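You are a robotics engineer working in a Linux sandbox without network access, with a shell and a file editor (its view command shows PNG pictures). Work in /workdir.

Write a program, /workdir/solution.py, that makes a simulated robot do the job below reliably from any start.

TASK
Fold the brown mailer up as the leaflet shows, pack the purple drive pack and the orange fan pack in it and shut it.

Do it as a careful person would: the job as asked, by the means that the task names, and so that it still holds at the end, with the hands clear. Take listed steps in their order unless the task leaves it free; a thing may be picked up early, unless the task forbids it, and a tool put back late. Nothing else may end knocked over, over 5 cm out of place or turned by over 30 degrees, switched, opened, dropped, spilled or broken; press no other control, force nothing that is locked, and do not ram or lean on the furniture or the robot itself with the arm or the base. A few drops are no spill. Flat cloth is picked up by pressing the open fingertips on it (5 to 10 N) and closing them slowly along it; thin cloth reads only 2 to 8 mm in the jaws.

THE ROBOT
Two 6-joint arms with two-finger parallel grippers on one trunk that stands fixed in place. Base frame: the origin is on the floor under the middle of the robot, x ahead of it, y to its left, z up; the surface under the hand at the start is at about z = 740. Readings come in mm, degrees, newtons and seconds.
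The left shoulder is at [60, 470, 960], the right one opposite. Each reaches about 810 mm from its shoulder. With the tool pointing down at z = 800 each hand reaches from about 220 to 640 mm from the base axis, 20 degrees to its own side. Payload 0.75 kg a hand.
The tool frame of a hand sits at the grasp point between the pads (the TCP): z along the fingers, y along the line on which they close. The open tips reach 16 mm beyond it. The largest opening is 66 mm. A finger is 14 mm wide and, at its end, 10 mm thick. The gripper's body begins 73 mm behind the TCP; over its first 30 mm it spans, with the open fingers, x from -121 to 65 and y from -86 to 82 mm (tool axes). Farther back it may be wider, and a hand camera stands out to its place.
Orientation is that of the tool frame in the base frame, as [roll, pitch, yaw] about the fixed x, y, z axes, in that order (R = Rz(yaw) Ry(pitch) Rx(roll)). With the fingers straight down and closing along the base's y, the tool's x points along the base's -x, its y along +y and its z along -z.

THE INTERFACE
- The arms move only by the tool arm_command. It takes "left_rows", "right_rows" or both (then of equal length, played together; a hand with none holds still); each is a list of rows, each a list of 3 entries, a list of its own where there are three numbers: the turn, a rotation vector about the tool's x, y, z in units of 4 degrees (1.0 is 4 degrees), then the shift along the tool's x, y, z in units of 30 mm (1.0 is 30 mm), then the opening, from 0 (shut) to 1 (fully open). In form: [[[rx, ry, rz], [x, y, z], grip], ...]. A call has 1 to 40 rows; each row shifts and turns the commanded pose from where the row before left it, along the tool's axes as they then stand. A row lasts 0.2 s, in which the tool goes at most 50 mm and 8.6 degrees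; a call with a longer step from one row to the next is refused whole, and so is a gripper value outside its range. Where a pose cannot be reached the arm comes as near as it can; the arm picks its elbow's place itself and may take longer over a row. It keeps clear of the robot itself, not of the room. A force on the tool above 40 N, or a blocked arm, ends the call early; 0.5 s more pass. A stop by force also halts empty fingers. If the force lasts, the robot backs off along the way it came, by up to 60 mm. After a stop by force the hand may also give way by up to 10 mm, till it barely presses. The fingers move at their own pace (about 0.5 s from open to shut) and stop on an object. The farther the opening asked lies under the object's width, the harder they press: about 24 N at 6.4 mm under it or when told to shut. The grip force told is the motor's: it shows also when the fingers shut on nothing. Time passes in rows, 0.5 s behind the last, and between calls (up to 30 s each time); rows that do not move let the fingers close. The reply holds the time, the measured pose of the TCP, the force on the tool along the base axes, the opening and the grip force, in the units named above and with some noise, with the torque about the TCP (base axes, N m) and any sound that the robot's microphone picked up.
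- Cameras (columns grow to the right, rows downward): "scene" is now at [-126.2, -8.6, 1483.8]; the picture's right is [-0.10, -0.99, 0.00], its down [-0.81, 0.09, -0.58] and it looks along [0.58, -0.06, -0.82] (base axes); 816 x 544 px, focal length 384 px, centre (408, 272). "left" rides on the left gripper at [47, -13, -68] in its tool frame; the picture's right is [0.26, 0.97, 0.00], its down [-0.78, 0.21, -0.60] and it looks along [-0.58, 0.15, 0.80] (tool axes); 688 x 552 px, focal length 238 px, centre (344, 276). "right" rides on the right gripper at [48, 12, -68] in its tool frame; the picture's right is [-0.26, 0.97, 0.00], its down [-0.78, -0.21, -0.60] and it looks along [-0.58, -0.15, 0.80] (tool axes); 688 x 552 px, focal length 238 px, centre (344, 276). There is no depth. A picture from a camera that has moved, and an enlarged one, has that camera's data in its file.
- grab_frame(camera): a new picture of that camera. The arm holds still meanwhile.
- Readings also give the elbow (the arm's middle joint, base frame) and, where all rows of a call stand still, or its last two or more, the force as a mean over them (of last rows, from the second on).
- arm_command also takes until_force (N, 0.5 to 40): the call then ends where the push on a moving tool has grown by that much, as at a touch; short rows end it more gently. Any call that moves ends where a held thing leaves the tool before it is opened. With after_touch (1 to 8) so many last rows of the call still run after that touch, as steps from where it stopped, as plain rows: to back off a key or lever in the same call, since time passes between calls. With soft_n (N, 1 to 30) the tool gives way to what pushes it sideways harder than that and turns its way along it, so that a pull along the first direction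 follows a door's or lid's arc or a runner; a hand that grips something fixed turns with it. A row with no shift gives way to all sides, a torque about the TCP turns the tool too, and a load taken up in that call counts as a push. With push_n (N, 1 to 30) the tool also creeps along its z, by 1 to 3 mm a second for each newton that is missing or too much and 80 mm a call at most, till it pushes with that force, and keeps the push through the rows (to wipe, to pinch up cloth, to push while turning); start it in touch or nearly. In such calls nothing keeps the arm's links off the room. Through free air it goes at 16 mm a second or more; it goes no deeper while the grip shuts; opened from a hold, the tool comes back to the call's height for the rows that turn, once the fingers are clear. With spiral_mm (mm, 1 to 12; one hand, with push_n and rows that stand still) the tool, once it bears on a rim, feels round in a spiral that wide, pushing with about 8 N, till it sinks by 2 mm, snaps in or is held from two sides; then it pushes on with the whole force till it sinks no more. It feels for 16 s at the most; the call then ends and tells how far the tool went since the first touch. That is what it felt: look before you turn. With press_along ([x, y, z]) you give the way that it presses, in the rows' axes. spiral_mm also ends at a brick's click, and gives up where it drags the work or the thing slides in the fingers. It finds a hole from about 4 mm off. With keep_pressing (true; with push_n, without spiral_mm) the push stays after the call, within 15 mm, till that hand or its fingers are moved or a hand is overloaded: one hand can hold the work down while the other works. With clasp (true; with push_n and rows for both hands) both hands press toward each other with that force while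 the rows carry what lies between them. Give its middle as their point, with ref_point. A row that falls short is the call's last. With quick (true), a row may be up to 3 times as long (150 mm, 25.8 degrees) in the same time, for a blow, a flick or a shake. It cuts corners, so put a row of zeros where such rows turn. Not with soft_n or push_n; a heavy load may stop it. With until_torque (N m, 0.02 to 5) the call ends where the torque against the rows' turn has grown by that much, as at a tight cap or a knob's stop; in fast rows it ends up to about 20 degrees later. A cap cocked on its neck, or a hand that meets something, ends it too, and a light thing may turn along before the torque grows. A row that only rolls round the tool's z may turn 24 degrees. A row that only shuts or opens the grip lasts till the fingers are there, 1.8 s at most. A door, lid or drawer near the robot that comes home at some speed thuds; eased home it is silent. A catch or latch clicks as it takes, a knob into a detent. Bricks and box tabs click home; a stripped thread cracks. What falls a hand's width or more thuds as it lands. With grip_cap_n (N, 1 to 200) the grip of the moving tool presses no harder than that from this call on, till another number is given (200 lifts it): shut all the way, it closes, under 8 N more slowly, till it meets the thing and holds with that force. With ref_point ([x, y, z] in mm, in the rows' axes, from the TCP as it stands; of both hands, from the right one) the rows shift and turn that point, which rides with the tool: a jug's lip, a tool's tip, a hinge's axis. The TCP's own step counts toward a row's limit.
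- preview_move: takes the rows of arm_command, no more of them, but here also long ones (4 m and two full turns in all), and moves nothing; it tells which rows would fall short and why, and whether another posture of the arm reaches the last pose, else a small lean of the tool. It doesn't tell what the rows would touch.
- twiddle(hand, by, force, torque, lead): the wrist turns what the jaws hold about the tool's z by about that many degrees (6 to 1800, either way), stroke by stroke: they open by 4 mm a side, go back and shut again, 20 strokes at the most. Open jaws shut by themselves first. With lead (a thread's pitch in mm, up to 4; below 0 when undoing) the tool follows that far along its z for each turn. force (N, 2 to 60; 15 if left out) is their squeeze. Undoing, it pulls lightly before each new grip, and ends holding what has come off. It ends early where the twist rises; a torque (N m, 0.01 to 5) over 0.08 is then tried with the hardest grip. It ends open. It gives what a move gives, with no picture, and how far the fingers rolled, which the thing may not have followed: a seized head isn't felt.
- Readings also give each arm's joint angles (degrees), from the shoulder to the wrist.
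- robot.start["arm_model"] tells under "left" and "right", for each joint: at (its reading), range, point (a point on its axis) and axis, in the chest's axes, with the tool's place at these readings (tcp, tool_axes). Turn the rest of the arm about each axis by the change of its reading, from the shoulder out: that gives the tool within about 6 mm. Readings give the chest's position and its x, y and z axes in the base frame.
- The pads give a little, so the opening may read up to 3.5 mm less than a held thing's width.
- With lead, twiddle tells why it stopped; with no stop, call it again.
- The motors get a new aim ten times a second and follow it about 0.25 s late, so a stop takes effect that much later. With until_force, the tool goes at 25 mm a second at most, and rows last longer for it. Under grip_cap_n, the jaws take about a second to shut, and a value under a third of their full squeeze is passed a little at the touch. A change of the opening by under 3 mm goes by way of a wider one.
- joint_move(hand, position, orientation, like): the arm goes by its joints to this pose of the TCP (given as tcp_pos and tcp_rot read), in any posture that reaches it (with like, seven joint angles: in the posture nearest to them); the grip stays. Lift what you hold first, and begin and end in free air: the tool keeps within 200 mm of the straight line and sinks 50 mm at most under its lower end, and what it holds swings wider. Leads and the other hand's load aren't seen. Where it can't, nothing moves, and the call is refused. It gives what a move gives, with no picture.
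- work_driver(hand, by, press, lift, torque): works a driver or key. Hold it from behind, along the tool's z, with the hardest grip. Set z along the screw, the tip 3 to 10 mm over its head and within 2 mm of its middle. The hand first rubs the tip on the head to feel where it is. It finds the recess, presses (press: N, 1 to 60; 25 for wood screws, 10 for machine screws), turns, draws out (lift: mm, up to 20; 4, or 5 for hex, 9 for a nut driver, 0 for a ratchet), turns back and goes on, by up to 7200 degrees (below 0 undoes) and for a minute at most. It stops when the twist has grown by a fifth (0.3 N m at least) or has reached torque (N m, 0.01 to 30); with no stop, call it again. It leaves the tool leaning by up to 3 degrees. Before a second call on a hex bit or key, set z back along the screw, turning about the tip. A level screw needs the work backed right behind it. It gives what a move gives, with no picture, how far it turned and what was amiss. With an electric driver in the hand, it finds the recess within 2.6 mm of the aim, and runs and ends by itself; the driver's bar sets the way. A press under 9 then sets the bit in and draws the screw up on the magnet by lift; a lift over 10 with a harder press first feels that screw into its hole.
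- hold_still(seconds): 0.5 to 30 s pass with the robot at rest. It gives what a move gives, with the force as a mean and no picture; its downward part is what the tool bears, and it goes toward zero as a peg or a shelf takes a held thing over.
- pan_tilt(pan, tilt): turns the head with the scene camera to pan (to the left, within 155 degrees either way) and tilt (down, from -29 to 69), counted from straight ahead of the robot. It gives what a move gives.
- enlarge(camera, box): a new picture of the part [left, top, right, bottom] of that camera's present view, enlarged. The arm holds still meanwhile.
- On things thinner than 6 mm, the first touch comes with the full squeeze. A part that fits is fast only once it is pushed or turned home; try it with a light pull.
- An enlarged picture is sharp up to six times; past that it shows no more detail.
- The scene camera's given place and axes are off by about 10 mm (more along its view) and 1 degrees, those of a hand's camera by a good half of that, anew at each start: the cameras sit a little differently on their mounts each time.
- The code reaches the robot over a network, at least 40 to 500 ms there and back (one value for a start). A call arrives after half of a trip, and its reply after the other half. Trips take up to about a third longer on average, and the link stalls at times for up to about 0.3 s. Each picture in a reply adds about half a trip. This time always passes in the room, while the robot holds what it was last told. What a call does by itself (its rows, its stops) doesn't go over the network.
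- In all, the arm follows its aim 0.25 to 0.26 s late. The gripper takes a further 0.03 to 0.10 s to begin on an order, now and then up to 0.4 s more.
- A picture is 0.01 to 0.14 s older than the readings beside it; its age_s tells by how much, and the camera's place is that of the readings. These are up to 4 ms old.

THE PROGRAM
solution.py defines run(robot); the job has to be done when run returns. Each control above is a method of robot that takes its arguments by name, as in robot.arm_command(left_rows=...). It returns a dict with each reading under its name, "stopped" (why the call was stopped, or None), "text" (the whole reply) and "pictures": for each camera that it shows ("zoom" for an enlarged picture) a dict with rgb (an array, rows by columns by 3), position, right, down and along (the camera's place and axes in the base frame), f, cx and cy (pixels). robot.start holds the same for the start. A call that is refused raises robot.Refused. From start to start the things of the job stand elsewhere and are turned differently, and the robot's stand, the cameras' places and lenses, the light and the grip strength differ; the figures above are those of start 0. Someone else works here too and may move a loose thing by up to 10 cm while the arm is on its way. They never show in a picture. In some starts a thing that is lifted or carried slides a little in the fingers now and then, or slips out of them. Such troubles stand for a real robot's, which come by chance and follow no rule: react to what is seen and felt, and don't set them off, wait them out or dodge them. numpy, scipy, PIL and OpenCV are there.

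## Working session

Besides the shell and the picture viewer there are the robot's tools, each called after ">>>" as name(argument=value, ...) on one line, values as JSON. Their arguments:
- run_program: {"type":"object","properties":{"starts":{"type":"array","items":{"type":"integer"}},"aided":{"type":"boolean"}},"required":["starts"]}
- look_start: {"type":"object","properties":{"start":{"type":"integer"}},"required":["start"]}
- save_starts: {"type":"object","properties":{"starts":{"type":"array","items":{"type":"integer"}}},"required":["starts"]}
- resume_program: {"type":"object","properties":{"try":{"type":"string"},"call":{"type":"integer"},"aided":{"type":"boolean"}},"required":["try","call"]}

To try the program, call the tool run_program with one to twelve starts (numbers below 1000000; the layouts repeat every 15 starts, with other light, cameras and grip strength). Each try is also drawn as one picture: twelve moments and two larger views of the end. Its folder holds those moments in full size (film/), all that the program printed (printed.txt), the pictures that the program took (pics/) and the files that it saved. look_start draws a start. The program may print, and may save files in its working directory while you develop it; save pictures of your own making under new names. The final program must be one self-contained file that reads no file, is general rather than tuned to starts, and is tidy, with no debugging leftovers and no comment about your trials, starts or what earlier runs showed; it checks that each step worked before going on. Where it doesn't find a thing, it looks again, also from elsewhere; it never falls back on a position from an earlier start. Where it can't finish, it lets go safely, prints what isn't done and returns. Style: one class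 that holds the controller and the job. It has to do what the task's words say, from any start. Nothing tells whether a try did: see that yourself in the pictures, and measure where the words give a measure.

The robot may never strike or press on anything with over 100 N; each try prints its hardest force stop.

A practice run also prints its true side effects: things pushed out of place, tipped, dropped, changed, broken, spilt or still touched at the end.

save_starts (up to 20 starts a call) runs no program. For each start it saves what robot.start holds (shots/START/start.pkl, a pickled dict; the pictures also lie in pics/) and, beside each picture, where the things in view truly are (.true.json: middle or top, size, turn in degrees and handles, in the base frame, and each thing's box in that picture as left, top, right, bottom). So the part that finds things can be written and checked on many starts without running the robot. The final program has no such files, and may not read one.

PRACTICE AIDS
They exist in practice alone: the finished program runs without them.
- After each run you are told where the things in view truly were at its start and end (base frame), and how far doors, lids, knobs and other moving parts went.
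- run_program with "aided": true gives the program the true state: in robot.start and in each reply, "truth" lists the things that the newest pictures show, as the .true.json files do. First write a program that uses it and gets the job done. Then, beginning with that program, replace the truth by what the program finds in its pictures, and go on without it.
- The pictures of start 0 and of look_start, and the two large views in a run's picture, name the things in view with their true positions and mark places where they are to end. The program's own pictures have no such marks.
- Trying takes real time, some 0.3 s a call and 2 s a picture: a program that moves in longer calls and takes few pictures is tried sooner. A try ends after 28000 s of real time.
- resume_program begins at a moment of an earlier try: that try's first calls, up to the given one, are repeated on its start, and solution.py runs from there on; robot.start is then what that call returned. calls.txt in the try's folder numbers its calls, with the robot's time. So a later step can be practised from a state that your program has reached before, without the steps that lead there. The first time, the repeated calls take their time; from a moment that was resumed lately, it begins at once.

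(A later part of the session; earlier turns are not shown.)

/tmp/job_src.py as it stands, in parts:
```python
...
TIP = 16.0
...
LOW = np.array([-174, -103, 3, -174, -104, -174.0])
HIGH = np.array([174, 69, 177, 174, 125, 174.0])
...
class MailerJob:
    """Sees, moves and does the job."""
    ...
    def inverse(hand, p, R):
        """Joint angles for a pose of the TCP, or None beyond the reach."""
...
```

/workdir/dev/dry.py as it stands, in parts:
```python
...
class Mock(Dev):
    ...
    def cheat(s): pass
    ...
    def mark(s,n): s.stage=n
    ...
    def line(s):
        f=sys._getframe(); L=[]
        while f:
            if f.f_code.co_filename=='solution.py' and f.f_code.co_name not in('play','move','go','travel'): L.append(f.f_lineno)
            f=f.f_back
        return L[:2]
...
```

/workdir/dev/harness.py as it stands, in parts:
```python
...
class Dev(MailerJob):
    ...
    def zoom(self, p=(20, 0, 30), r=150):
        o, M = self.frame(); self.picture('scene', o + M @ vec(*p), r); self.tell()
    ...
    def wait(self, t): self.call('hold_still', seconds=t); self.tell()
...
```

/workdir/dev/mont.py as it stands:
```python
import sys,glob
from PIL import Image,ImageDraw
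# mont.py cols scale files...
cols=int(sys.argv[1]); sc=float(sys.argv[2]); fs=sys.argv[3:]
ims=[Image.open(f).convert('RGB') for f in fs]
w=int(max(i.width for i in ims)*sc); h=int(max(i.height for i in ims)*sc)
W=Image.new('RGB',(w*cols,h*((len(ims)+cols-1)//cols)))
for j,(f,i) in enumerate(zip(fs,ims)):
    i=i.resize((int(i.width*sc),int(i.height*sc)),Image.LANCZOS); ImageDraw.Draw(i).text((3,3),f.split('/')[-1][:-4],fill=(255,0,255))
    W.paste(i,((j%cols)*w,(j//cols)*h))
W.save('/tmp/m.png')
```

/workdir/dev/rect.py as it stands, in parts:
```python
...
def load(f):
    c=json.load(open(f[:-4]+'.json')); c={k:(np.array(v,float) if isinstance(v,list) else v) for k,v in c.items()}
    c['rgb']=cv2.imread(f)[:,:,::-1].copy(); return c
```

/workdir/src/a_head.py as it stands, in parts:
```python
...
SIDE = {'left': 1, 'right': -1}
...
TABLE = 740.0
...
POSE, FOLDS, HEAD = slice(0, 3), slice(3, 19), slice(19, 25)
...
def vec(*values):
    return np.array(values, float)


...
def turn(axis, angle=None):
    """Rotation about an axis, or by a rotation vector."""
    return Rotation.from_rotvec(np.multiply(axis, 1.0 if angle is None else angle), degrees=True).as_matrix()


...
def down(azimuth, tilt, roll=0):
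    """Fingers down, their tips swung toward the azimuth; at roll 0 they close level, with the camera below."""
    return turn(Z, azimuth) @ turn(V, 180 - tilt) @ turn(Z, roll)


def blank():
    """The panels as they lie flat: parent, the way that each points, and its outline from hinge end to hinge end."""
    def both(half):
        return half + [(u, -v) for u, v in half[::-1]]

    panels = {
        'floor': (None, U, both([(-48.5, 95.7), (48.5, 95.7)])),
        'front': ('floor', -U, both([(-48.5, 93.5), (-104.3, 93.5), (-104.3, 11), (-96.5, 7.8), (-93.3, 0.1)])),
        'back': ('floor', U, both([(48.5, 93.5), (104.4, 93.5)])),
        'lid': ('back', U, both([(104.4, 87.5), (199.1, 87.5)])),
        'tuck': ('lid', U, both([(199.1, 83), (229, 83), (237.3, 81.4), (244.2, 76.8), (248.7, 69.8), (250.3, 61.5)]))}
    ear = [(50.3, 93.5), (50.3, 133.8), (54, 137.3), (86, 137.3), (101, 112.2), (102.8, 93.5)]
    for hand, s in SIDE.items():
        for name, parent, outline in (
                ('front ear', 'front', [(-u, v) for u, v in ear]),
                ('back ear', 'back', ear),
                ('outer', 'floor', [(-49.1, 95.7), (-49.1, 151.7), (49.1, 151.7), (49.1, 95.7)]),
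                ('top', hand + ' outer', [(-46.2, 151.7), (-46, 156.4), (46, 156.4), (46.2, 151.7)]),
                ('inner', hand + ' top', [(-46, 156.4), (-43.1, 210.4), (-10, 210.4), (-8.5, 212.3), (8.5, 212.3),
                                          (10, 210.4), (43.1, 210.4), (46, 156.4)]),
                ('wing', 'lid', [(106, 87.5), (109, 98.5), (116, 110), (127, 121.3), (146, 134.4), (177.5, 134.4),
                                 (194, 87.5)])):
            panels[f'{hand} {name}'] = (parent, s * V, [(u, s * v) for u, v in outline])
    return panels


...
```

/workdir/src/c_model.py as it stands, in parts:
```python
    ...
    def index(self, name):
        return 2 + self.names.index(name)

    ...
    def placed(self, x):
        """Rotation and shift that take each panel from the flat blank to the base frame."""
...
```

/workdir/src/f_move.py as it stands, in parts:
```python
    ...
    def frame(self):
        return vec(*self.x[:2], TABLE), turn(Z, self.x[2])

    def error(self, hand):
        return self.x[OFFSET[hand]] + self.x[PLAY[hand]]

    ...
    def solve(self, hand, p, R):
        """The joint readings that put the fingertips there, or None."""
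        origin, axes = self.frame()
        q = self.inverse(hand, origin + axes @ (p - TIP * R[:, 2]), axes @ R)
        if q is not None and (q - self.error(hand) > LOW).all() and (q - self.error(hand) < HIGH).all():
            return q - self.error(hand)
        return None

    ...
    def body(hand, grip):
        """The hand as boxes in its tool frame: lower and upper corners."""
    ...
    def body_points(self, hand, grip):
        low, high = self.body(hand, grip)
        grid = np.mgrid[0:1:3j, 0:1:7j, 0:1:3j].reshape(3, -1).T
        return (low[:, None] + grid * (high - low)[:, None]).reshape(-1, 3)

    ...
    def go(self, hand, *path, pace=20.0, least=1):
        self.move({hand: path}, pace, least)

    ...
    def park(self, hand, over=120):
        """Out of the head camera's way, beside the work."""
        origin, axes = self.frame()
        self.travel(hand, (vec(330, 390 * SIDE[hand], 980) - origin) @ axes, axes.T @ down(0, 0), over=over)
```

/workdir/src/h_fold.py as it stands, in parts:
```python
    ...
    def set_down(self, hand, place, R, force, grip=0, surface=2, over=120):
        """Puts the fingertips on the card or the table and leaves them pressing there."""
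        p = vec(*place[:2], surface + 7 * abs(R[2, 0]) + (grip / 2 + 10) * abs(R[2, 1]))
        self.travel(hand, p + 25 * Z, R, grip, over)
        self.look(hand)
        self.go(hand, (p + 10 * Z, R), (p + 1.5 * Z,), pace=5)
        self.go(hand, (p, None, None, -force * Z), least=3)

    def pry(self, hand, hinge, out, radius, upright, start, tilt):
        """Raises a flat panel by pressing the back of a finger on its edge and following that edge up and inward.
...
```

```bash
cd /workdir; cat dev/harness.py dev/dry.py dev/mk2.sh dev/last.sh dev/layouts.txt; ls runs | tail -8; ls start0/pics
```

```text
# ======================================================================== dev harness
import pickle, copy, base64, traceback, time
np.set_printoptions(precision=1, suppress=True, linewidth=160)
LOG = open('log.txt', 'w')
def log(*a): print(*a, file=LOG, flush=True)
SHORT = {'front wall': 'front', 'back wall': 'back', 'lid': 'lid', 'tuck flap': 'tuck'}
for sn in HANDS:
    for n, k in (('front ear', 'front ear'), ('back ear', 'back ear'), ('outer wall', 'outer'), ('wall top', 'top'), ('inner wall', 'inner'), ('lid wing', 'wing')): SHORT[sn + ' ' + n] = sn + ' ' + k
def abbr(n): return {'front': 'F', 'back': 'B'}.get(n, n if ' ' not in n else n[0].upper() + ''.join(w[0] for w in n.split()[1:]))
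class Dev(MailerJob):
    n = 0; CK = {}; verbose = True; T = {}; last = None; nv = 0; VIEWS = []
    def call(self, name, **a):
        Dev.n += 1; r = super().call(name, **a)
        for l in r['text'].split('\n'):
            if any(w in l for w in ('sound', 'heard', 'short', 'click', 'thud')): log('   !!', Dev.n, l[:150])
        if r['stopped']: log('   !! stop', Dev.n, r['stopped'][:150])
        if name in ('grab_frame', 'enlarge'):
            for t in r.get('truth', []): Dev.T[t['name']] = t
        return r
    def truth(self):
        o = []; A = {}
        for t in self.reading.get('truth', []):
            if t['name'] == 'brown mailer':
                o.append(f"base{np.round((vec(*t['centre']) - self.frame()[0]) @ self.frame()[1]).astype(int)} {(t['yaw'] + 90 - self.x[2] + 180) % 360 - 180:.0f}" + (f" tilt{t['tilt']}" if t['tilt'] else ''))
            elif 'now' in t and t['name'][13:] in SHORT: A[SHORT[t['name'][13:]]] = t['now']
        self.A = {**getattr(self, 'A', {}), **A}
        return ' '.join(o + [f'{abbr(n)}={A[n]:.0f}' for n in self.names if abs(A.get(n, 0)) > 1])
    def tell(self, hs=()):
        o = f'#{Dev.n}'
        for h in hs:
            p = self.aimed(h)[0]
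            o += f" {h[0]}{np.round(p).astype(int)} e{self.tip(h) - p} F{np.round(vec(*self.reading[h + '_contact_force']) @ self.frame()[1]).astype(int)} w{self.reading[h + '_gripper_width']:.1f}"
        t = self.truth()
        if hs or t != Dev.last: log(o, '|', t if t != Dev.last else '')
        Dev.last = t
    def play(self, tracks):
        try: super().play(tracks)
        finally:
            if self.verbose and not getattr(self, 'quiet', 0): self.tell(tracks)
    def travel(self, *a, **k):
        self.quiet = getattr(self, 'quiet', 0) + 1
        try: super().travel(*a, **k)
        finally: self.quiet -= 1
    def clearance(self, *a):
        c = super().clearance(*a)
        if c < 8 and c < getattr(self, 'minc', 99) - 1: self.minc = c; log('   clearance', round(c, 1), 'at', Dev.n)
        return c
    def fit(self, view, commit=True):
        x0, P0 = self.x.copy(), self.P.copy(); s = super().fit(view, commit)
        if commit:
            t = self.truth(); Dev.last = t
            est = ' '.join(f'{abbr(n)}={self.angle(n):.0f}' for n in self.names[1:] if abs(self.angle(n)) > 2 and abs(self.angle(n) - self.A.get(n, 0)) > 3)
            log(f"#{Dev.n} v{Dev.nv} {view['camera']} {s:.2f} pose{self.x[:3]} d{self.x[:3] - x0[:3]} | {t}", '| EST ' + est if est else '')
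            cv2.imwrite(f'v{Dev.nv:03d}.jpg', view['rgb'][:, :, ::-1], [1, 97])
            Dev.VIEWS.append(dict({k: v for k, v in view.items() if k not in ('rgb', 'layers')}, i=Dev.nv, x0=x0, P0=P0, x=self.x.copy(), A=dict(self.A), mounts=self.mounts, aim=dict(self.aim), grip=dict(self.grip)))
            pickle.dump(Dev.VIEWS, open('views.pkl', 'wb')); Dev.nv += 1
        return s
    def zoom(self, p=(20, 0, 30), r=150):
        o, M = self.frame(); self.picture('scene', o + M @ vec(*p), r); self.tell()
    def see(self, h): self.picture(h); self.tell()
    def wait(self, t): self.call('hold_still', seconds=t); self.tell()
    def cheat(self):
        self.truth()
        for n, a in self.A.items(): self.doubt(self.index(n), 1, a)
    def mark(self, name):
        d = {k: v for k, v in self.__dict__.items() if k in ('x', 'P', 'sent', 'aim', 'load', 'grip', 'mounts', 'A', 'packs', 'others', 'done', 'whole_scene', 'edge')}
        if 'whole_scene' in d: d['whole_scene'] = {k: (v if k != 'rgb' else v.shape) for k, v in d['whole_scene'].items() if k != 'layers'}
        d['reading'] = {k: v for k, v in self.reading.items() if k not in ('pictures', 'arm_model', 'truth', 'text')}
        Dev.CK[name] = (Dev.n, copy.deepcopy(d)); pickle.dump(Dev.CK, open('ck.pkl', 'wb')); log(f'== {name} call {Dev.n} t={self.reading["time"]:.0f}')
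def run(robot):
    if 'RESUME' in globals():
        j = Dev.__new__(Dev); j.robot = robot; j.random = np.random.default_rng(0); j.build_model()
        sig = lambda r: np.r_[r['left_tcp_pos'], r['right_tcp_pos'], r['time']]
        Dev.n, d = min(pickle.loads(base64.b64decode(RESUME)), key=lambda c: 0)
        j.__dict__.update(d); j.reading.update(robot.start)
        j.whole_scene['rgb'] = np.zeros(j.whole_scene['rgb'], 'u1')
    else: j = Dev(robot)
    try: job(j)
    except Failed as e: log('FAILED', e); print('FAILED', e); j.zoom()
    except Exception: log(traceback.format_exc()); print('CRASH')
"""dry.py [x,y,yaw ...]: run solution.py's job on a kinematic mock."""
import sys,os,pickle,io
os.makedirs('/tmp/dry',exist_ok=True); os.chdir('/tmp/dry')
src=open('/workdir/solution.py').read(); exec(compile(src,'solution.py','exec'))
S=pickle.load(open('/workdir/shots/8/start.pkl','rb'))
DRY=True
class Mock(Dev):
    def call(s,name,**a):
        Dev.n+=1; s.rows+=len(a.get('left_rows') or a.get('right_rows') or []); return {'stopped':None,'text':''}
    def joints(s,h): return s.aim[h] if h in s.aim else MailerJob.joints(s,h)
    def look(s,c,*a,**k): return 1.
    def view_of_mailer(s,c): return None
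    def fit(s,v,commit=True): return 1.
    def fit_fingertips(s,v): return True
    def find_blank(s): pass
    def picture(s,*a): pass
    def tell(s,hs=()): pass
    def cheat(s): pass
    def measure(s,*a,**k): return True
    def mark(s,n): s.stage=n
    def note(s,k,v,w):
        k=(s.stage,k)
        if v<s.worst.get(k,(1e9,))[0]: s.worst[k]=(v,w)
    def clearance(s,j,g):
        c=MailerJob.clearance(s,j,g); s.note('hands',c-10,s.line()); return 99
    def line(s):
        f=sys._getframe(); L=[]
        while f:
            if f.f_code.co_filename=='solution.py' and f.f_code.co_name not in('play','move','go','travel'): L.append(f.f_lineno)
            f=f.f_back
        return L[:2]
    def play(s,tracks):
        Rs,ts=s.placed(s.x)
        for h,t in tracks.items():
            for q,g,F in t:
                p,R=s.forward(h,q)[:2]; X=s.body_points(h,g)@R.T+p; B=X[:6*63]
                s.note(h[0]+' platform',np.maximum(X[:,0]-184,X[:,2]-846).min(),s.line()); s.note(h[0]+' table',B[:,2].min()-TABLE-20,s.line())
                s.note(h[0]+' elbow',q[2]-18,s.line()); s.note(h[0]+' wrist',q[4]-12,s.line()); s.note(h[0]+' limit',min((q-LOW)[[0,1,3,5]].min(),(HIGH-q).min())-5,s.line())
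                for k,(n,l) in enumerate(s.hulls):
                    Y=(B-ts[k])@Rs[k]; d=np.maximum((Y[:,:2]@n.T-l).max(1),np.abs(Y[:,2]-1)-1); i=d.argmin(); s.note(h[0]+' '+['rail','motor','D405','arm','cube','wrist'][i//63]+'/'+abbr(s.names[k]),d[i]-6,s.line())
        MailerJob.play(s,tracks)
for P in ([tuple(map(float,a.split(','))) for a in sys.argv[1:]] or [(345,-30,0),(385,-20,0),(345,20,0),(385,90,0)]):
    j=Mock(type('R',(),dict(start=S))); j.worst={}; j.stage=''; j.rows=0; j.x[:3]=P; j.A={}
    if 'RESUME' in globals() and len(sys.argv)==1:
        d=pickle.loads(base64.b64decode(RESUME))[0][1]; j.__dict__.update(d); P=j.x[:3].round()
    else:
        for h in HANDS: j.aim[h]=j.inverse(h,vec(330,390*SIDE[h],996),down(0,0))
    try: job(j); e=''
    except Failed as x: e=f'FAILED {x} {[f.lineno for f in traceback.extract_tb(x.__traceback__) if f.filename=="solution.py" and f.name not in("play","move","go","travel")]}'
    print(P,f'{j.rows/5:.0f}s',e,'; '.join(f'{k[1]} {v:.0f} {w}' for k,(v,w) in j.worst.items() if v<0))
    if 'RESUME' in globals() and len(sys.argv)==1: break
# mk2.sh [RUNDIR MARK] < job   -> dev solution.py
cd /workdir; cat src/[a-y]*.py dev/harness.py > solution.py; cat >> solution.py
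if [ -n "$1" ]; then python3 -c "
import pickle,base64,sys,glob
d=sorted(glob.glob('runs/$1*'))[-1]; c=pickle.load(open(d+'/ck.pkl','rb'))['$2']; print('resume',d,'call',c[0],file=sys.stderr)
print('RESUME=',repr(base64.b64encode(pickle.dumps([c])).decode()))" >> solution.py; fi
python3 -c "import ast;ast.parse(open('solution.py').read())"
# last.sh START [cols scale firstPic]   (T=lines, W=width)
R=$(ls -d /workdir/runs/*_start$1 | tail -1); basename $R; cat $R/log.txt | cut -c1-${W:-220} | tail -${T:-200}; python3 2>/dev/null /workdir/dev/mont.py ${2:-3} ${3:-.6} $(ls $R/pics/*.png | tail -n ${4:-6})
398.0,115.0,30.0
330.0,-18.0,14.0
334.0,105.0,-10.0
366.0,-50.0,-3.0
321.0,50.0,31.0
344.0,103.0,-23.0
340.0,0.0,-16.0
402.0,-7.0,-34.0
330.0,-57.0,-2.0
379.0,54.0,-22.0
392.0,6.0,-6.0
353.0,-73.0,28.0
324.0,5.0,10.0
289.0,-82.0,-14.0
291.0,47.0,-36.0
024_start10
025_start10
026_start10
027_start10
027_start23
028_start10
029_start10
030_start10
000_left.json
000_left.png
000_right.json
000_right.png
000_scene.json
000_scene.png
```

View /workdir/start0/pics/000_scene.png

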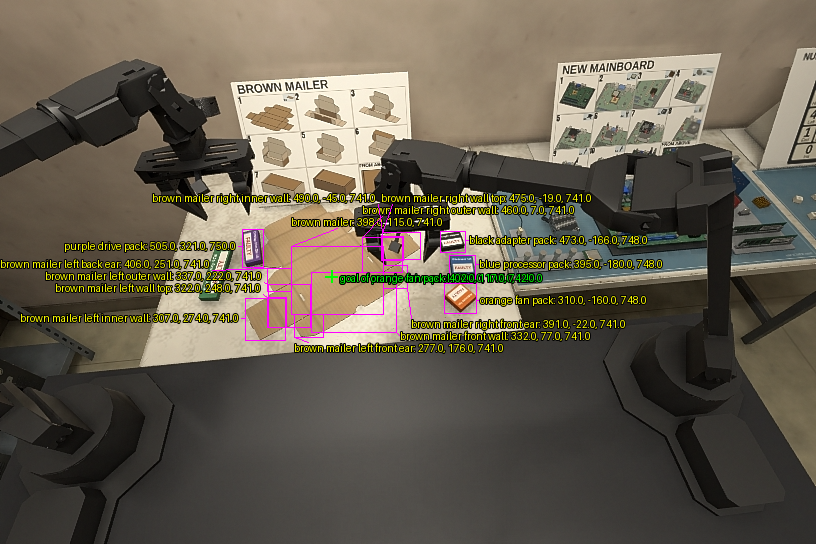

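```bash
cd /workdir; ls runs; ls runs/030_start10 runs/030_start10/pics | head -60; cat runs/030_start10/log.txt | cut -c1-200; ls /tmp/*.png | head -40
```

```text
002_start1
003_start1
004_start10
005_start8
006_start10
006_start8
007_start10
008_start10
009_start10
010_start8
011_start8
012_start8
013_start10
014_start10
015_start10
016_start10
017_start0
017_start3
017_start5
017_start8
018_start10
018_start3
018_start8
019_start8
020_start10
020_start3
020_start8
021_start2
021_start3
021_start8
022_start10
022_start4
022_start8
023_start10
023_start8
024_start10
025_start10
026_start10
027_start10
027_start23
028_start10
029_start10
030_start10
runs/030_start10:
calls.txt
ck.pkl
film
film.png
log.txt
pics
printed.txt
solution.py
v000.jpg
v001.jpg
views.pkl

runs/030_start10/pics:
043_zoom.json
043_zoom.png
047_left.json
047_left.png
054_right.json
054_right.png
068_zoom.json
068_zoom.png
073_zoom.json
073_zoom.png
075_zoom.json
075_zoom.png
077_zoom.json
077_zoom.png
080_zoom.json
080_zoom.png
082_zoom.json
082_zoom.png
084_zoom.json
084_zoom.png
088_zoom.json
088_zoom.png
#34 v0 left 0.78 pose[392.   11.2  -5.9] d[ 0.   0.1 -0. ] | base[ 1 -5  1] -0 
#35 l[40  0  8] e[ 2.  -0.2  0.1] F[ 0 -1  0] w0.0 | 
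#36 l[40  0  7] e[0.8 0.6 0.8] F[ 3 -3 16] w0.0 | base[ 0 -4  1] -0
#39 v1 right 0.83 pose[391.9  10.9  -5.9] d[-0.1 -0.4  0. ] | base[ 0 -4  1] -0 
#40 r[-119  -30    6] e[1.2 2.  0.8] F[1 4 0] w0.0 | 
#41 r[-119  -30    4] e[ 0.8 -0.4  0.3] F[-1 -2  8] w0.0 | 
#42 r[-113  -30    4] e[ 0.8 -0.6  0.1] F[-5 -3  3] w0.0 | 
#43 r[-87 -30  42] e[-5.5  0.1  0.6] F[-5 -4  0] w0.0 | base[ 0 -4  1] -0 F=51
#44 r[-59 -30  42] e[-4.2  2.4  2.8] F[-1  1  0] w0.0 | base[ 0 -4  1] -0 F=84
#45 r[-24 -30  23] e[-2.   2.   4.3] F[-3 -2  2] w0.0 | base[ 0 -4  1] -0 F=140 Lfe=-5 Rfe=-5
#47 r[-73 -30  40] e[ 0.  -0.8 -1.5] F[0 2 0] w0.0 | base[ 0 -4  1] -0 F=83
#48 | base[ 0 -3  1] -0 F=83
== front call 49 t=146
#54 r[ -45 -122   25] e[ 0.4 -0.8 -1.4] F[ 0  1 -1] w0.0 | base[ 0 -3  1] -0 F=77 Rfe=-5
#56 r[ -55 -122   25] e[ 1.2 -1.1 -0.9] F[ 0 -2  0] w0.0 | base[ 0 -3  1] -0 F=65 Rfe=-11
#58 r[ -65 -118   25] e[ 4.8 -2.6 -1.2] F[ 3 -2 -1] w0.0 | base[-1 -3  3] -0 tilt2 F=53 B=2 Rfe=-14
#60 r[ -72 -110   25] e[ 3.  -0.5  1.1] F[ 0 -1  1] w0.0 | base[-1 -3  1] -1 F=39 Rfe=-3
#62 r[ -78 -100   25] e[ 1.7 -0.1  1.4] F[-1  0  1] w0.0 | base[-1 -3  1] -1 F=32 Rfe=-2
#63 | base[-1 -3  1] -1 F=31 Rfe=-2
#64 | base[-1 -2  1] -1 F=32 Rfe=-2
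#65 r[ -60 -150   25] e[ 0.1 -0.8 -1. ] F[-1  0  0] w0.0 | base[-1 -3  1] -1 F=52 Rfe=-1
/tmp/m.png
/tmp/m0.png
/tmp/m1.png
/tmp/rect.png
```

```bash
cd /workdir; ls; ls runs/001* runs/002_start1/pics runs/003_start1/pics 2>/dev/null | head -50; cat runs/030_start10/printed.txt | head; python3 dev/mont.py 3 .6 runs/030_start10/pics/068_zoom.png runs/030_start10/pics/075_zoom.png runs/030_start10/pics/088_zoom.png
```

```text
dev
pics
runs
shots
solution.py
src
start0
runs/002_start1/pics:
000_left.json
000_left.png
000_right.json
000_right.png
000_scene.json
000_scene.png
001_zoom.json
001_zoom.png
002_zoom.json
002_zoom.png
003_zoom.json
003_zoom.png
004_zoom.json
004_zoom.png
005_zoom.json
005_zoom.png
006_zoom.json
006_zoom.png
007_zoom.json
007_zoom.png
008_zoom.json
008_zoom.png
009_zoom.json
009_zoom.png

runs/003_start1/pics:
000_left.json
000_left.png
000_right.json
000_right.png
000_scene.json
000_scene.png
004_zoom.json
004_zoom.png
005_zoom.json
005_zoom.png
007_zoom.json
007_zoom.png
009_zoom.json
009_zoom.png
010_zoom.json
010_zoom.png
011_left.json
011_left.png
```

View /tmp/m.png

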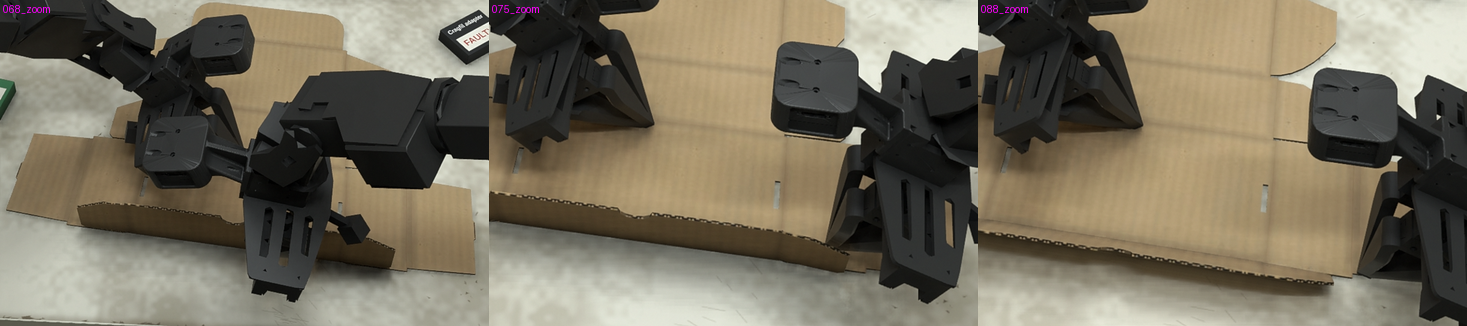

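```bash
cd /workdir; python3 dev/mont.py 3 .5 runs/003_start1/pics/*_zoom.png
```

```text
(no output)
```

View /tmp/m.png

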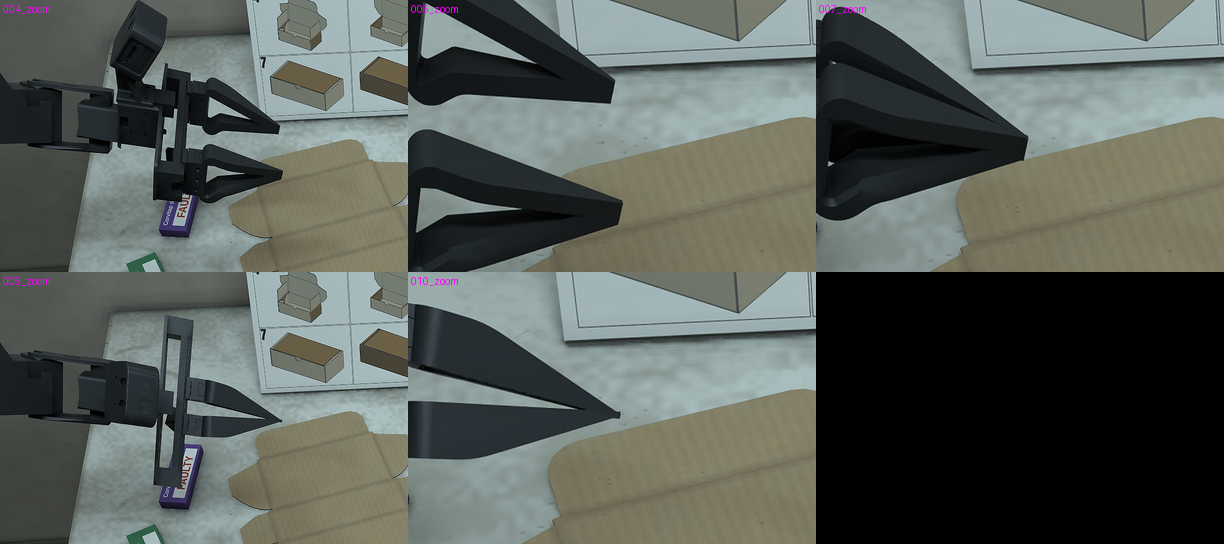

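```bash
cd /workdir; python3 dev/mont.py 5 .35 runs/002_start1/pics/*_zoom.png
```

```text
(no output)
```

View /tmp/m.png

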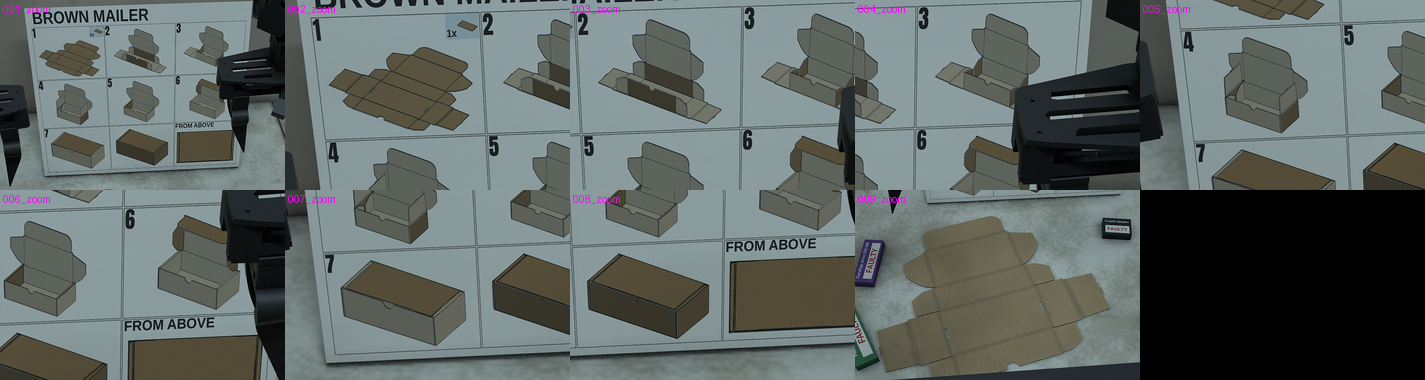

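```bash
cd /workdir; python3 -c "
import json
t=json.load(open('shots/10/pics/000_scene.true.json'))
t=t if isinstance(t,list) else t.get('things',t)
for e in t:
    if any(k in e['name'] for k in ('lid','purple','orange')) or e['name']=='brown mailer': print(e)
" | cut -c1-520
```

```text
{'name': 'brown mailer', 'centre': [392.0, 6.0, 741.0], 'size': [191.0, 97.0, 2.0], 'yaw': -96.0, 'tilt': 0, 'foot_top_z': [740.0, 742.0], 'box': [375, 350, 453, 392]}
{'name': 'purple drive pack', 'centre': [620.0, 278.0, 748.0], 'size': [105.0, 38.0, 16.0], 'yaw': 66.0, 'tilt': 0, 'foot_top_z': [740.0, 756.0], 'box': [314, 291, 348, 313]}
{'name': 'orange fan pack', 'centre': [399.0, -386.0, 748.0], 'size': [50.0, 50.0, 17.0], 'yaw': 79.0, 'tilt': 0, 'foot_top_z': [740.0, 757.0], 'box': [555, 361, 579, 384]}
{'name': 'brown mailer right lid wing', 'centre': [533.0, -117.0, 741.0], 'handles': [[540.0, -138.0, 741.0]], 'moves': 'turns', 'axis': [-0.99, 0.1, 0.0], 'pivot': [533.0, -97.0, 741.0], 'now': 0.0, 'shut_open': [90.0, 0.0], 'box': [451, 318, 468, 341]}
{'name': 'brown mailer lid', 'centre': [543.0, -10.0, 741.0], 'moves': 'turns', 'axis': [-0.1, -0.99, 0.0], 'pivot': [496.0, -5.0, 741.0], 'now': -0.0, 'shut_open': [90.0, 0.0], 'box': [390, 310, 453, 342]}
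```

```bash
cd /workdir; cat >> src/c_model.py <<'E'

    def panel(self, name, folds):
        """A panel's rotation and shift in the mailer's frame, with some folds at given angles."""
        x = self.x.copy()
        x[POSE] = 0
        for fold, angle in folds.items():
            x[self.index(fold)] = angle
        Rs, ts = self.placed(x)
        k = self.names.index(name)
        return Rs[k], ts[k] - TABLE * Z
E
python3 - <<'E'
p='/workdir/src/a_head.py'; s=open(p).read()
s=s.replace('''def blank():''','''def across(hand, lean, tilt):
    """Fingers down and closing along v, with the hand leaning out to its side and tilted toward the robot."""
    return turn(U, -SIDE[hand] * lean) @ down(0, tilt, 180)


def blank():''',1); open(p,'w').write(s)
E
bash dev/mk2.sh 030 front <<'E'
def job(j):
    j.cheat()
    h,o,s='left','right',1
    j.park(h); 
    j.set_down(o,(160,-10*s),down(60*s,42),15)
    pose=j.pry(h,(160,87.5*s),s*V,46.9,down(0,10),-15,10)
    j.wait(2)
    j.go(h,pose(45,44,10),(vec(160,150*s,30),),pace=6); j.cheat()
    def wing(th,ps,ph,grip=0,push=0,v=110):
        R,t=j.panel(h+' wing',{'back':th,'lid':ps,h+' wing':ph})
        return R@vec(160,v*s,1)+t, R@down(-102*s,90,-90*s), grip, -push*Z
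    R=wing(0,0,45)[1]
    j.go(h,(vec(160,140*s,32),R,36)); j.zoom((160,120*s,20),80)
    j.go(h,(vec(160,114*s,21),R,24),wing(0,0,45,18),pace=5)
    j.go(h,wing(0,0,45,0),least=4); j.zoom((160,120*s,20),80)
    j.mark('pinched')
    j.set_down(o,(-5,-30*s),across(o,25,12),15)
    j.go(h,*[wing(a,0,45-a/2) for a in (8,16,24,32,40)],pace=8)
    j.go(h,*[wing(a,0,45-a/2) for a in (50,60,70,80,90)],pace=8); j.zoom((40,0,80),170)
    j.mark('up')
    j.go(h,wing(90,0,0,0,5),least=2)
    j.park(o)
    for a in (100,110,120,130,140,145):
        j.go(h,wing(a,-(a-90)*.3,-(a-90)*.4,0,5-(a-90)/20),pace=8)
    j.zoom((0,0,60),170); j.wait(20)
    for a in (130,110,90,85):
        j.go(h,wing(a,-15,-15,0,1),pace=8)
    j.go(h,wing(85,0,0,0,0),pace=8); j.go(h,wing(85,0,0,40,0),least=4); j.go(h,wing(85,0,0,40,0,160)); j.wait(5); j.zoom((40,0,80),170)
    j.mark('back')
E
python3 dev/dry.py
```

```text
[392.  11.  -6.] 27s FAILED the left hand cannot reach [160. 150.  14.] [801, 700, 686] l limit -4 [684, 700]resume runs/030_start10 call 49
```

```bash
cd /workdir; python3 - <<'E'
p='/workdir/dev/dry.py'; s=open(p).read()
s=s.replace('''    def note(s,k,v,w):''','''    def solve(s,h,p,R):
        q=MailerJob.solve(s,h,p,R)
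        if q is None:
            o,M=s.frame(); r=s.inverse(h,o+M@(p-TIP*R[:,2]),M@R); s.why=None if r is None else (r-s.error(h)).round()
        return q
    def note(s,k,v,w):''')
s=s.replace("e=f'FAILED {x} ","e=f'FAILED {x} q={getattr(j,\"why\",\"\")} ")
s=s.replace("min((q-LOW)[[0,1,3,5]].min(),(HIGH-q).min())-5,s.line())","min((q-LOW)[[0,1,3,5]].min(),(HIGH-q).min())-5,s.line()+[int(np.argmin(np.minimum(q-LOW,HIGH-q)))])")
open(p,'w').write(s)
E
python3 dev/dry.py; python3 dev/dry.py 345,0,0
```

```text
[392.  11.  -6.] 27s FAILED the left hand cannot reach [160. 150.  14.] q=[ 38.  69.  30. -14.  80.  34.] [801, 700, 686] l limit -4 [684, 700, 1]
(345.0, 0.0, 0.0) 66s FAILED the left hand cannot reach [  5. 110. 103.] q=[  26.   35.  119.  101.   68. -175.] [819] l table -1 [809]
```

```bash
cd /workdir; cat > dev/geo.py <<'E'
"""offline geometry helpers: from geo import *"""
import glob,pickle
exec(''.join(open(f).read() for f in sorted(glob.glob('/workdir/src/[a-y]*.py'))))
np.set_printoptions(precision=0,suppress=True,linewidth=170)
S=pickle.load(open('/workdir/shots/8/start.pkl','rb'))
j=MailerJob(type('R',(),dict(start=S))); j.x[:3]=365,0,0
CAN=[(345,-30,0),(385,-20,0),(345,20,0),(385,90,0),(345,90,0)]
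def q(h,p,R,P=None):
    if P is not None: j.x[:3]=P
    o,M=j.frame(); return j.inverse(h,o+M@(p-TIP*R[:,2]),M@R)
def margin(h,p,R,grip=0,can=CAN):
    """worst joint margin (deg) and platform margin (mm) over the canonical poses"""
    m,pl=99,99
    for P in can:
        a=q(h,p,R,P)
        if a is None: return -99,pl
        m=min(m,(a-LOW).min(),(HIGH-a).min(),a[4]-8,a[2]-15)
        o,M=j.frame(); X=(j.body_points(h,grip)@R.T+p-TIP*R[:,2])@M.T+o
        pl=min(pl,np.maximum(X[:,0]-184,X[:,2]-846).min())
    return m,pl
PTS={}
for k,n in enumerate(j.names):
    o=np.float32(j.panels[n][2]); g=np.mgrid[o[:,0].min():o[:,0].max():4,o[:,1].min():o[:,1].max():4].reshape(2,-1).T
    g=g[(g@j.hulls[k][0].T<=j.hulls[k][1]+.01).all(1)]
    PTS[n]=np.r_[np.c_[g,np.ones(len(g))],j.flat[j.owner==k]]
PART=['rail','motor','D405','arm','cube','wrist']+[f'f{i//2}' for i in range(8)]
def gaps(h,p,R,grip,folds,skip=(),lim=12):
    """{part/panel: gap} below lim; skip = panels the fingers may touch"""
    x=j.x.copy(); x[:19]=0
    for n,a in folds.items(): x[j.index(n)]=a
    Rs,ts=j.placed(x); lo,hi=j.body(h,grip); out={}; c=p-TIP*R[:,2]
    for k,n in enumerate(j.names):
        X=(PTS[n]@Rs[k].T+ts[k]-TABLE*Z-c)@R
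        d=np.linalg.norm(np.maximum(0,np.maximum(lo[:,None]-X,X-hi[:,None])),axis=2).min(1)-1
        if n in skip: d[6:]=99
        if d.min()<lim: out[PART[d.argmin()]+'/'+n]=round(d.min())
    z=(j.body_points(h,grip)@R.T+c)[:6*63,2]
    if z.min()<lim+3: out[PART[z.argmin()//63]+'/table']=round(z.min()-3)
    return out
def on(name,u,v,folds):
    R,t=j.panel(name,folds); return R@vec(u,v,1)+t,R
E
cd dev; python3 - <<'E'
from geo import *
h='left'
for beta,roll in((0,-90),(12,-90),(-15,-90),(12,90),(30,90)):
  print(beta,roll)
  for th,ps,ph in((0,0,45),(45,0,22),(90,0,0),(120,-8,-10),(145,-15,-20)):
    f={'back':th,'lid':ps,'left wing':ph,'front':85}; p,R=on('left wing',160,110,f); R=R@down(-90-beta,90,roll)
    print('  ',th,q(h,p,R,(345,-30,0)),q(h,p,R,(385,90,0)),gaps(h,p,R,0,f,['left wing']))
E
```

```text
0 -90
   0 [ 29.  52.  77.  61.  45. -14.] [ 14.  51.  79.  58.  54. -23.] {}
   45 [  29.   42.  107.  123.   55. -111.] [  10.   42.  108.  105.   64. -107.] {}
   90 [  28.   46.  111.  116.   79. -159.] [   8.   46.  110.   98.   87. -156.] {}
   120 [  29.   44.  113.  107.   79. -180.] [   9.   44.  113.   88.   87. -179.] {}
   145 [ 31.  42. 114.  99.  72. 166.] [ 11.  42. 115.  81.  80. 165.] {}
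12 -90
   0 [27. 60. 60. 53. 63. -5.] [ 14.  59.  62.  50.  71. -14.] {}
   45 [ 27.  41. 100. 101.  50. -92.] [ 10.  41. 100.  87.  61. -91.] {}
   90 [  28.   38.  113.  109.   66. -152.] [   9.   38.  113.   92.   75. -150.] {}
   120 [  31.   36.  118.  107.   65. -177.] [  10.   36.  119.   89.   74. -176.] {}
   145 [ 34.  34. 121. 105.  59. 165.] [ 13.  33. 124.  86.  68. 164.] {}
-15 -90
   0 [ 33.  46.  91.  85.  26. -36.] [ 17.  45.  95.  80.  36. -43.] {}
   45 [  32.   47.  112.  146.   68. -127.] [  13.   46.  114.  126.   74. -123.] {}
   90 [  29.   56.  105.  122.   95. -163.] [   9.   56.  105.  104.  101. -161.] {}
   120 [ 28.  55. 104. 106.  95. 179.] [ 10.  55. 104.  89. 101. 180.] {}
   145 [ 29.  52. 103.  94.  87. 168.] [ 11.  52. 104.  77.  95. 166.] {'rail/left inner': 10, 'rail/table': 9}
12 90
   0 [ 27.  60.  60.  53.  63. 175.] [ 14.  59.  62.  50.  71. 166.] {}
   45 [ 27.  41. 100. 101.  50.  88.] [ 10.  41. 100.  87.  61.  89.] {}
   90 [ 28.  38. 113. 109.  66.  28.] [  9.  38. 113.  92.  75.  30.] {}
   120 [ 31.  36. 118. 107.  65.   3.] [ 10.  36. 119.  89.  74.   4.] {'D405/table': 12}
   145 [ 34.  34. 121. 105.  59. -15.] [ 13.  33. 124.  86.  68. -16.] {}
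30 90
   0 None None {'rail/table': 2}
   45 [ 27.  43.  85.  69.  56. 118.] [ 12.  43.  85.  62.  67. 112.] {}
   90 [ 31.  29. 111.  92.  48.  47.] [ 13.  29. 113.  79.  59.  45.] {}
   120 [ 37.  25. 122. 105.  43.  13.] [ 15.  24. 125.  87.  54.  12.] {}
   145 [ 42.  24. 127. 117.  37. -16.] [ 19.  22. 133.  96.  48. -17.] {}
```

```bash
cd /workdir; cat > /tmp/job.py <<'E'
def job(j):
    j.cheat()
    h,o,s='left','right',1
    j.park(h); 
    j.set_down(o,(155,-10*s),down(55*s,42),15)
    pose=j.pry(h,(155,87.5*s),s*V,46.9,down(0,20),-12,10)
    j.wait(2)
    j.go(h,pose(45,44,10),(vec(158,150*s,30),),pace=6); j.cheat()
    def wing(th,ps,ph,grip=0,push=0,v=110):
        R,t=j.panel(h+' wing',{'back':th,'lid':ps,h+' wing':ph})
        return R@vec(158,v*s,1)+t, R@down(-90*s,90,-90*s), grip, -push*Z
    R=wing(0,0,45)[1]
    j.go(h,(vec(158,140*s,32),R,36)); j.zoom((160,120*s,20),80)
    j.go(h,(vec(158,114*s,21),R,24),wing(0,0,45,18),pace=5)
    j.go(h,wing(0,0,45,0),least=4); j.zoom((160,120*s,20),80)
    j.mark('pinched')
    j.set_down(o,(-5,-30*s),across(o,25,12),15)
    j.go(h,*[wing(a,0,45-a/2) for a in (8,16,24,32,40)],pace=8)
    j.go(h,*[wing(a,0,45-a/2) for a in (50,60,70,80,90)],pace=8); j.zoom((40,0,80),170)
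    j.mark('up')
    j.go(h,wing(90,0,0,0,5),least=2)
    j.park(o)
    for a in (100,110,120,130,140):
        j.go(h,wing(a,-(a-90)*.7,-(a-90)*.5,0,5-(a-90)/20),pace=8)
    j.zoom((0,0,60),170); j.wait(20)
    for a in (125,110,95,85):
        j.go(h,wing(a,-20,-15,0,1),pace=8)
    j.go(h,wing(85,0,0,0,0),pace=8); j.go(h,wing(85,0,0,40,0),least=4); j.go(h,wing(85,0,0,40,0,160)); j.wait(5); j.zoom((40,0,80),170)
    j.mark('back')
E
bash dev/mk2.sh 030 front < /tmp/job.py; python3 dev/dry.py
```

```text
[392.  11.  -6.] 85s  l limit -3 [822, 1]resume runs/030_start10 call 49
```

>>> resume_program(try="030_start10", call=49, aided=true)

```text
start 10: the program ran to its end; ended at 290 s after 53 calls; force stops 0; side effects: none; picture: runs/031_start10/film.png
truly, at the start (base frame, mm): brown mailer middle [392.0, 6.0, 741.0], turned -96.0 degrees; purple drive pack middle [620.0, 278.0, 748.0], turned 66.0 degrees; brown mailer inside top [396.0, 6.0, 742.0], turned -96.0 degrees; orange fan pack middle [399.0, -386.0, 748.0], turned 79.0 degrees; brown mailer right front ear middle [306.0, -100.0, 741.0], turned to -0.0 degrees (shut 90.0, open 0.0); brown mailer right wall top middle [376.0, -147.0, 741.0], turned to -0.0 degrees (shut 90.0, open 0.0); brown mailer right inner wall middle [373.0, -177.0, 741.0], turned to -0.0 degrees (shut 90.0, open 0.0); brown mailer right outer wall middle [379.0, -117.0, 741.0], turned to -0.0 degrees (shut 90.0, open 0.0); brown mailer right back ear middle [455.0, -115.0, 741.0], turned to 0.0 degrees (shut 90.0, open 0.0); brown mailer front wall middle [316.0, 14.0, 741.0], turned to 0.0 degrees (shut 90.0, open 0.0); brown mailer back wall middle [468.0, -2.0, 741.0], turned to -0.0 degrees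 (shut 90.0, open 0.0); brown mailer right lid wing middle [533.0, -117.0, 741.0], turned to 0.0 degrees (shut 90.0, open 0.0); brown mailer lid middle [543.0, -10.0, 741.0], turned to -0.0 degrees (shut 90.0, open 0.0); brown mailer left front ear middle [330.0, 128.0, 741.0], turned to -0.0 degrees (shut 90.0, open 0.0); brown mailer left outer wall middle [405.0, 130.0, 741.0], turned to -0.0 degrees (shut 90.0, open 0.0); black adapter pack middle [603.0, -237.0, 748.0], turned -55.0 degrees
truly, at the end (base frame, mm): brown mailer middle [389.0, 2.0, 741.0], turned -93.0 degrees; purple drive pack middle [620.0, 278.0, 748.0], turned 66.0 degrees; brown mailer inside top [393.0, 2.0, 742.0], turned -93.0 degrees; orange fan pack middle [399.0, -386.0, 748.0], turned 79.0 degrees; brown mailer left lid wing middle [471.0, 106.0, 841.0], turned to -0.4 degrees (shut 90.0, open 0.0); brown mailer left back ear middle [449.0, 113.0, 767.0], turned to -0.8 degrees (shut 90.0, open 0.0); brown mailer left inner wall middle [399.0, 186.0, 742.0], turned to -0.0 degrees (shut 90.0, open 0.0); brown mailer left wall top middle [398.0, 156.0, 742.0], turned to 0.3 degrees (shut 90.0, open 0.0); brown mailer left outer wall middle [396.0, 126.0, 741.0], turned to 0.6 degrees (shut 90.0, open 0.0); green memory pack middle [445.0, 276.0, 748.0], turned -12.0 degrees; brown mailer left front ear middle [344.0, 119.0, 767.0], turned to -0.8 degrees (shut 90.0, open 0.0); brown mailer lid middle [464.0, -2.0, 840.0], turned to -10.0 degrees (shut 90.0, open 0.0); brown mailer tuck flap middle [489.0, -3.0, 908.0], turned to 0.2 degrees (shut 90.0, open 0.0); brown mailer back wall middle [442.0, -1.0, 769.0], turned to 79.6 degrees (shut 90.0, open 0.0); brown mailer front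 wall middle [337.0, 5.0, 768.0], turned to 83.3 degrees (shut 90.0, open 0.0); thumb nut middle [436.0, -477.0, 766.0], turned -90.0 degrees
truly, parts that move: brown mailer right front ear turns from 90 (shut) to 0 (open) degrees: -0 at the start, -6.8 to -0 on the way, -0.9 at the end; brown mailer right wall top turns from 90 (shut) to 0 (open) degrees: -0 at the start, -0 to -0 on the way, -0 at the end; brown mailer right inner wall turns from 90 (shut) to 0 (open) degrees: -0 at the start, -0 to -0 on the way, -0 at the end; brown mailer right outer wall turns from 90 (shut) to 0 (open) degrees: -0 at the start, -0 to 0.3 on the way, 0.3 at the end; brown mailer right back ear turns from 90 (shut) to 0 (open) degrees: 0 at the start, 0 to 0.1 on the way, 0.1 at the end; brown mailer front wall turns from 90 (shut) to 0 (open) degrees: 0 at the start, 0 to 141.1 on the way, 83.3 at the end; brown mailer back wall turns from 90 (shut) to 0 (open) degrees: -0 at the start, -0 to 139.2 on the way, 79.6 at the end; brown mailer right lid wing turns from 90 (shut) to 0 (open) degrees: 0 at the start, 0 to 0.2 on the way, 0.2 at the end
```

```bash
cd /workdir; bash dev/last.sh 10 3 .55 6
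```

```text
031_start10
#56 v0 right 0.81 pose[392.4  11.6  -5.7] d[0.5 0.7 0.2] | base[ 0 -5  1] -0 F=84 
#57 r[155 -10   8] e[ 1.4 -0.6  0. ] F[ 0  0 -1] w0.0 | 
#58 r[155 -10   7] e[ 0.9 -1.4  1.1] F[ 3  3 13] w0.0 | base[-1 -5  1] -0 F=84
#61 v1 left 0.84 pose[392.1  12.   -5.7] d[-0.3  0.4 -0.1] | base[-1 -5  1] -0 
#62 l[155 150   6] e[ 1.4 -1.   0.3] F[ 2 -1 -1] w0.2 | 
#63 l[155 150   4] e[-1.1  0.3  0.1] F[-2  2  5] w0.2 | 
#64 l[155 144   4] e[-0.4 -1.9  0.9] F[-4  5  1] w0.2 | base[-1 -5  1] -0 Lw=1
#65 l[155 121  35] e[0.2 1.6 0.3] F[1 2 0] w0.2 | base[-1 -5  1] -0 Lw=54
#66 | base[-1 -5  1] -0 Lw=55
#67 l[158 150  30] e[-0.4  0.9 -2.2] F[ 2 -1 -1] w0.2 | base[-1 -5  1] -0 Lw=28
#68 l[158 140  32] e[-0.1  0.7 -0.5] F[2 0 0] w35.9 | 
#70 l[158 103  17] e[ 0.8  1.9 -0.7] F[2 0 0] w17.6 | base[-1 -5  1] -0 Lw=32
#71 l[158 103  17] e[-0.3 -0.5  1.1] F[2 0 2] w1.0 | base[-1 -5  1] -0 Lw=44
== pinched call 72 t=203
#77 v2 right 0.79 pose[391.2  11.6  -6.1] d[-0.9 -0.4 -0.4] | base[ 0 -5  1] 0 F=84 Lw=45 | EST Lw=28
#78 r[ -5 -30   9] e[-0.9 -0.7 -1.1] F[-1 -2 -1] w0.0 | 
#79 r[ -5 -30   8] e[-0.8 -1.5 -1.9] F[ 2  4 16] w0.0 | 
#80 l[126 108  79] e[ 0.8  2.2 -2.8] F[ 1  0 -1] w1.0 | base[ 0 -5  1] 1 F=84 B=34 lid=6 Lw=26
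#81 l[ 48 110 110] e[2.2 1.5 1.6] F[ 3 -1  0] w1.0 | base[ 0 -5  1] 1 F=84 B=83 lid=7
== up call 82 t=227
#83 l[ 48 110 110] e[2.1 1.5 1.5] F[2 1 8] w1.0 | 
#87 l[ 38 110 110] e[2.4 1.2 2.5] F[2 0 6] w1.0 | base[-4 -4  1] -1 F=84 B=92 lid=2 Lw=-3
#88 l[ 28 110 107] e[2.9 1.9 3.8] F[2 1 8] w1.0 | base[-4 -4  2] -2 F=84 B=101 lid=-4 Lw=-8
#89 l[ 18 109 103] e[4.3 2.  6. ] F[1 1 8] w1.0 | base[-4 -4  2] -2 F=84 B=108 lid=-8 Lw=-13
#90 l[  9 109  98] e[3.4 2.5 6.9] F[0 2 9] w1.0 | base[-5 -4  2] -2 F=84 B=120 lid=-18 Lw=-18
#91 l[  1 108  91] e[-1.1  0.7  2.5] F[1 1 6] w1.0 | base[-4 -6  1] -3 F=84 B=139 lid=-33 Lw=-23
#92 | base[-4 -6  1] -3 F=84 B=139 lid=-33 Lbe=-1 Lw=-23
#93 | base[-3 -6  1] -3 F=84 B=139 lid=-33 Lbe=-2 Lw=-23
#94 l[  8 109 100] e[-0.9 -0.7  0.5] F[0 0 1] w1.0 | base[-2 -7  1] -3 F=83 B=126 lid=-21 Lbe=-1 Lw=-12
#95 l[ 35 109 107] e[0.  0.2 1.4] F[2 0 2] w1.0 | base[-5 -5  2] -4 tilt1 F=83 B=110 lid=-19 Lbe=-1 Lw=-11
#96 l[ 63 109 107] e[0.2 0.6 1.5] F[ 2 -1  1] w1.0 | base[-9 -4  5] -6 tilt2 F=83 B=94 lid=-18 Lbe=-1 Lo=2 Lw=-8
#97 l[ 81 109 103] e[-0.2  0.6  1.1] F[ 3 -1  2] w1.0 | base[-4 -6  5] -3 tilt2 F=83 B=85 lid=-20 Lo=2 Lw=-11
#98 l[ 58 110 110] e[-0.9 -0.3  1.5] F[ 1 -1  1] w1.0 | base[ 3 -8  2] 1 tilt1 F=83 B=86 lid=-2
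#99 l[ 58 110 110] e[ 1.3  0.5 -0.7] F[ 2  0 -1] w40.5 | base[ -1 -10   1] 3 F=83 B=80 lid=-10
#100 l[ 58 160 110] e[-1.8 -0.1 -2. ] F[-2  0  0] w40.5 | 
== back call 102 t=290
```

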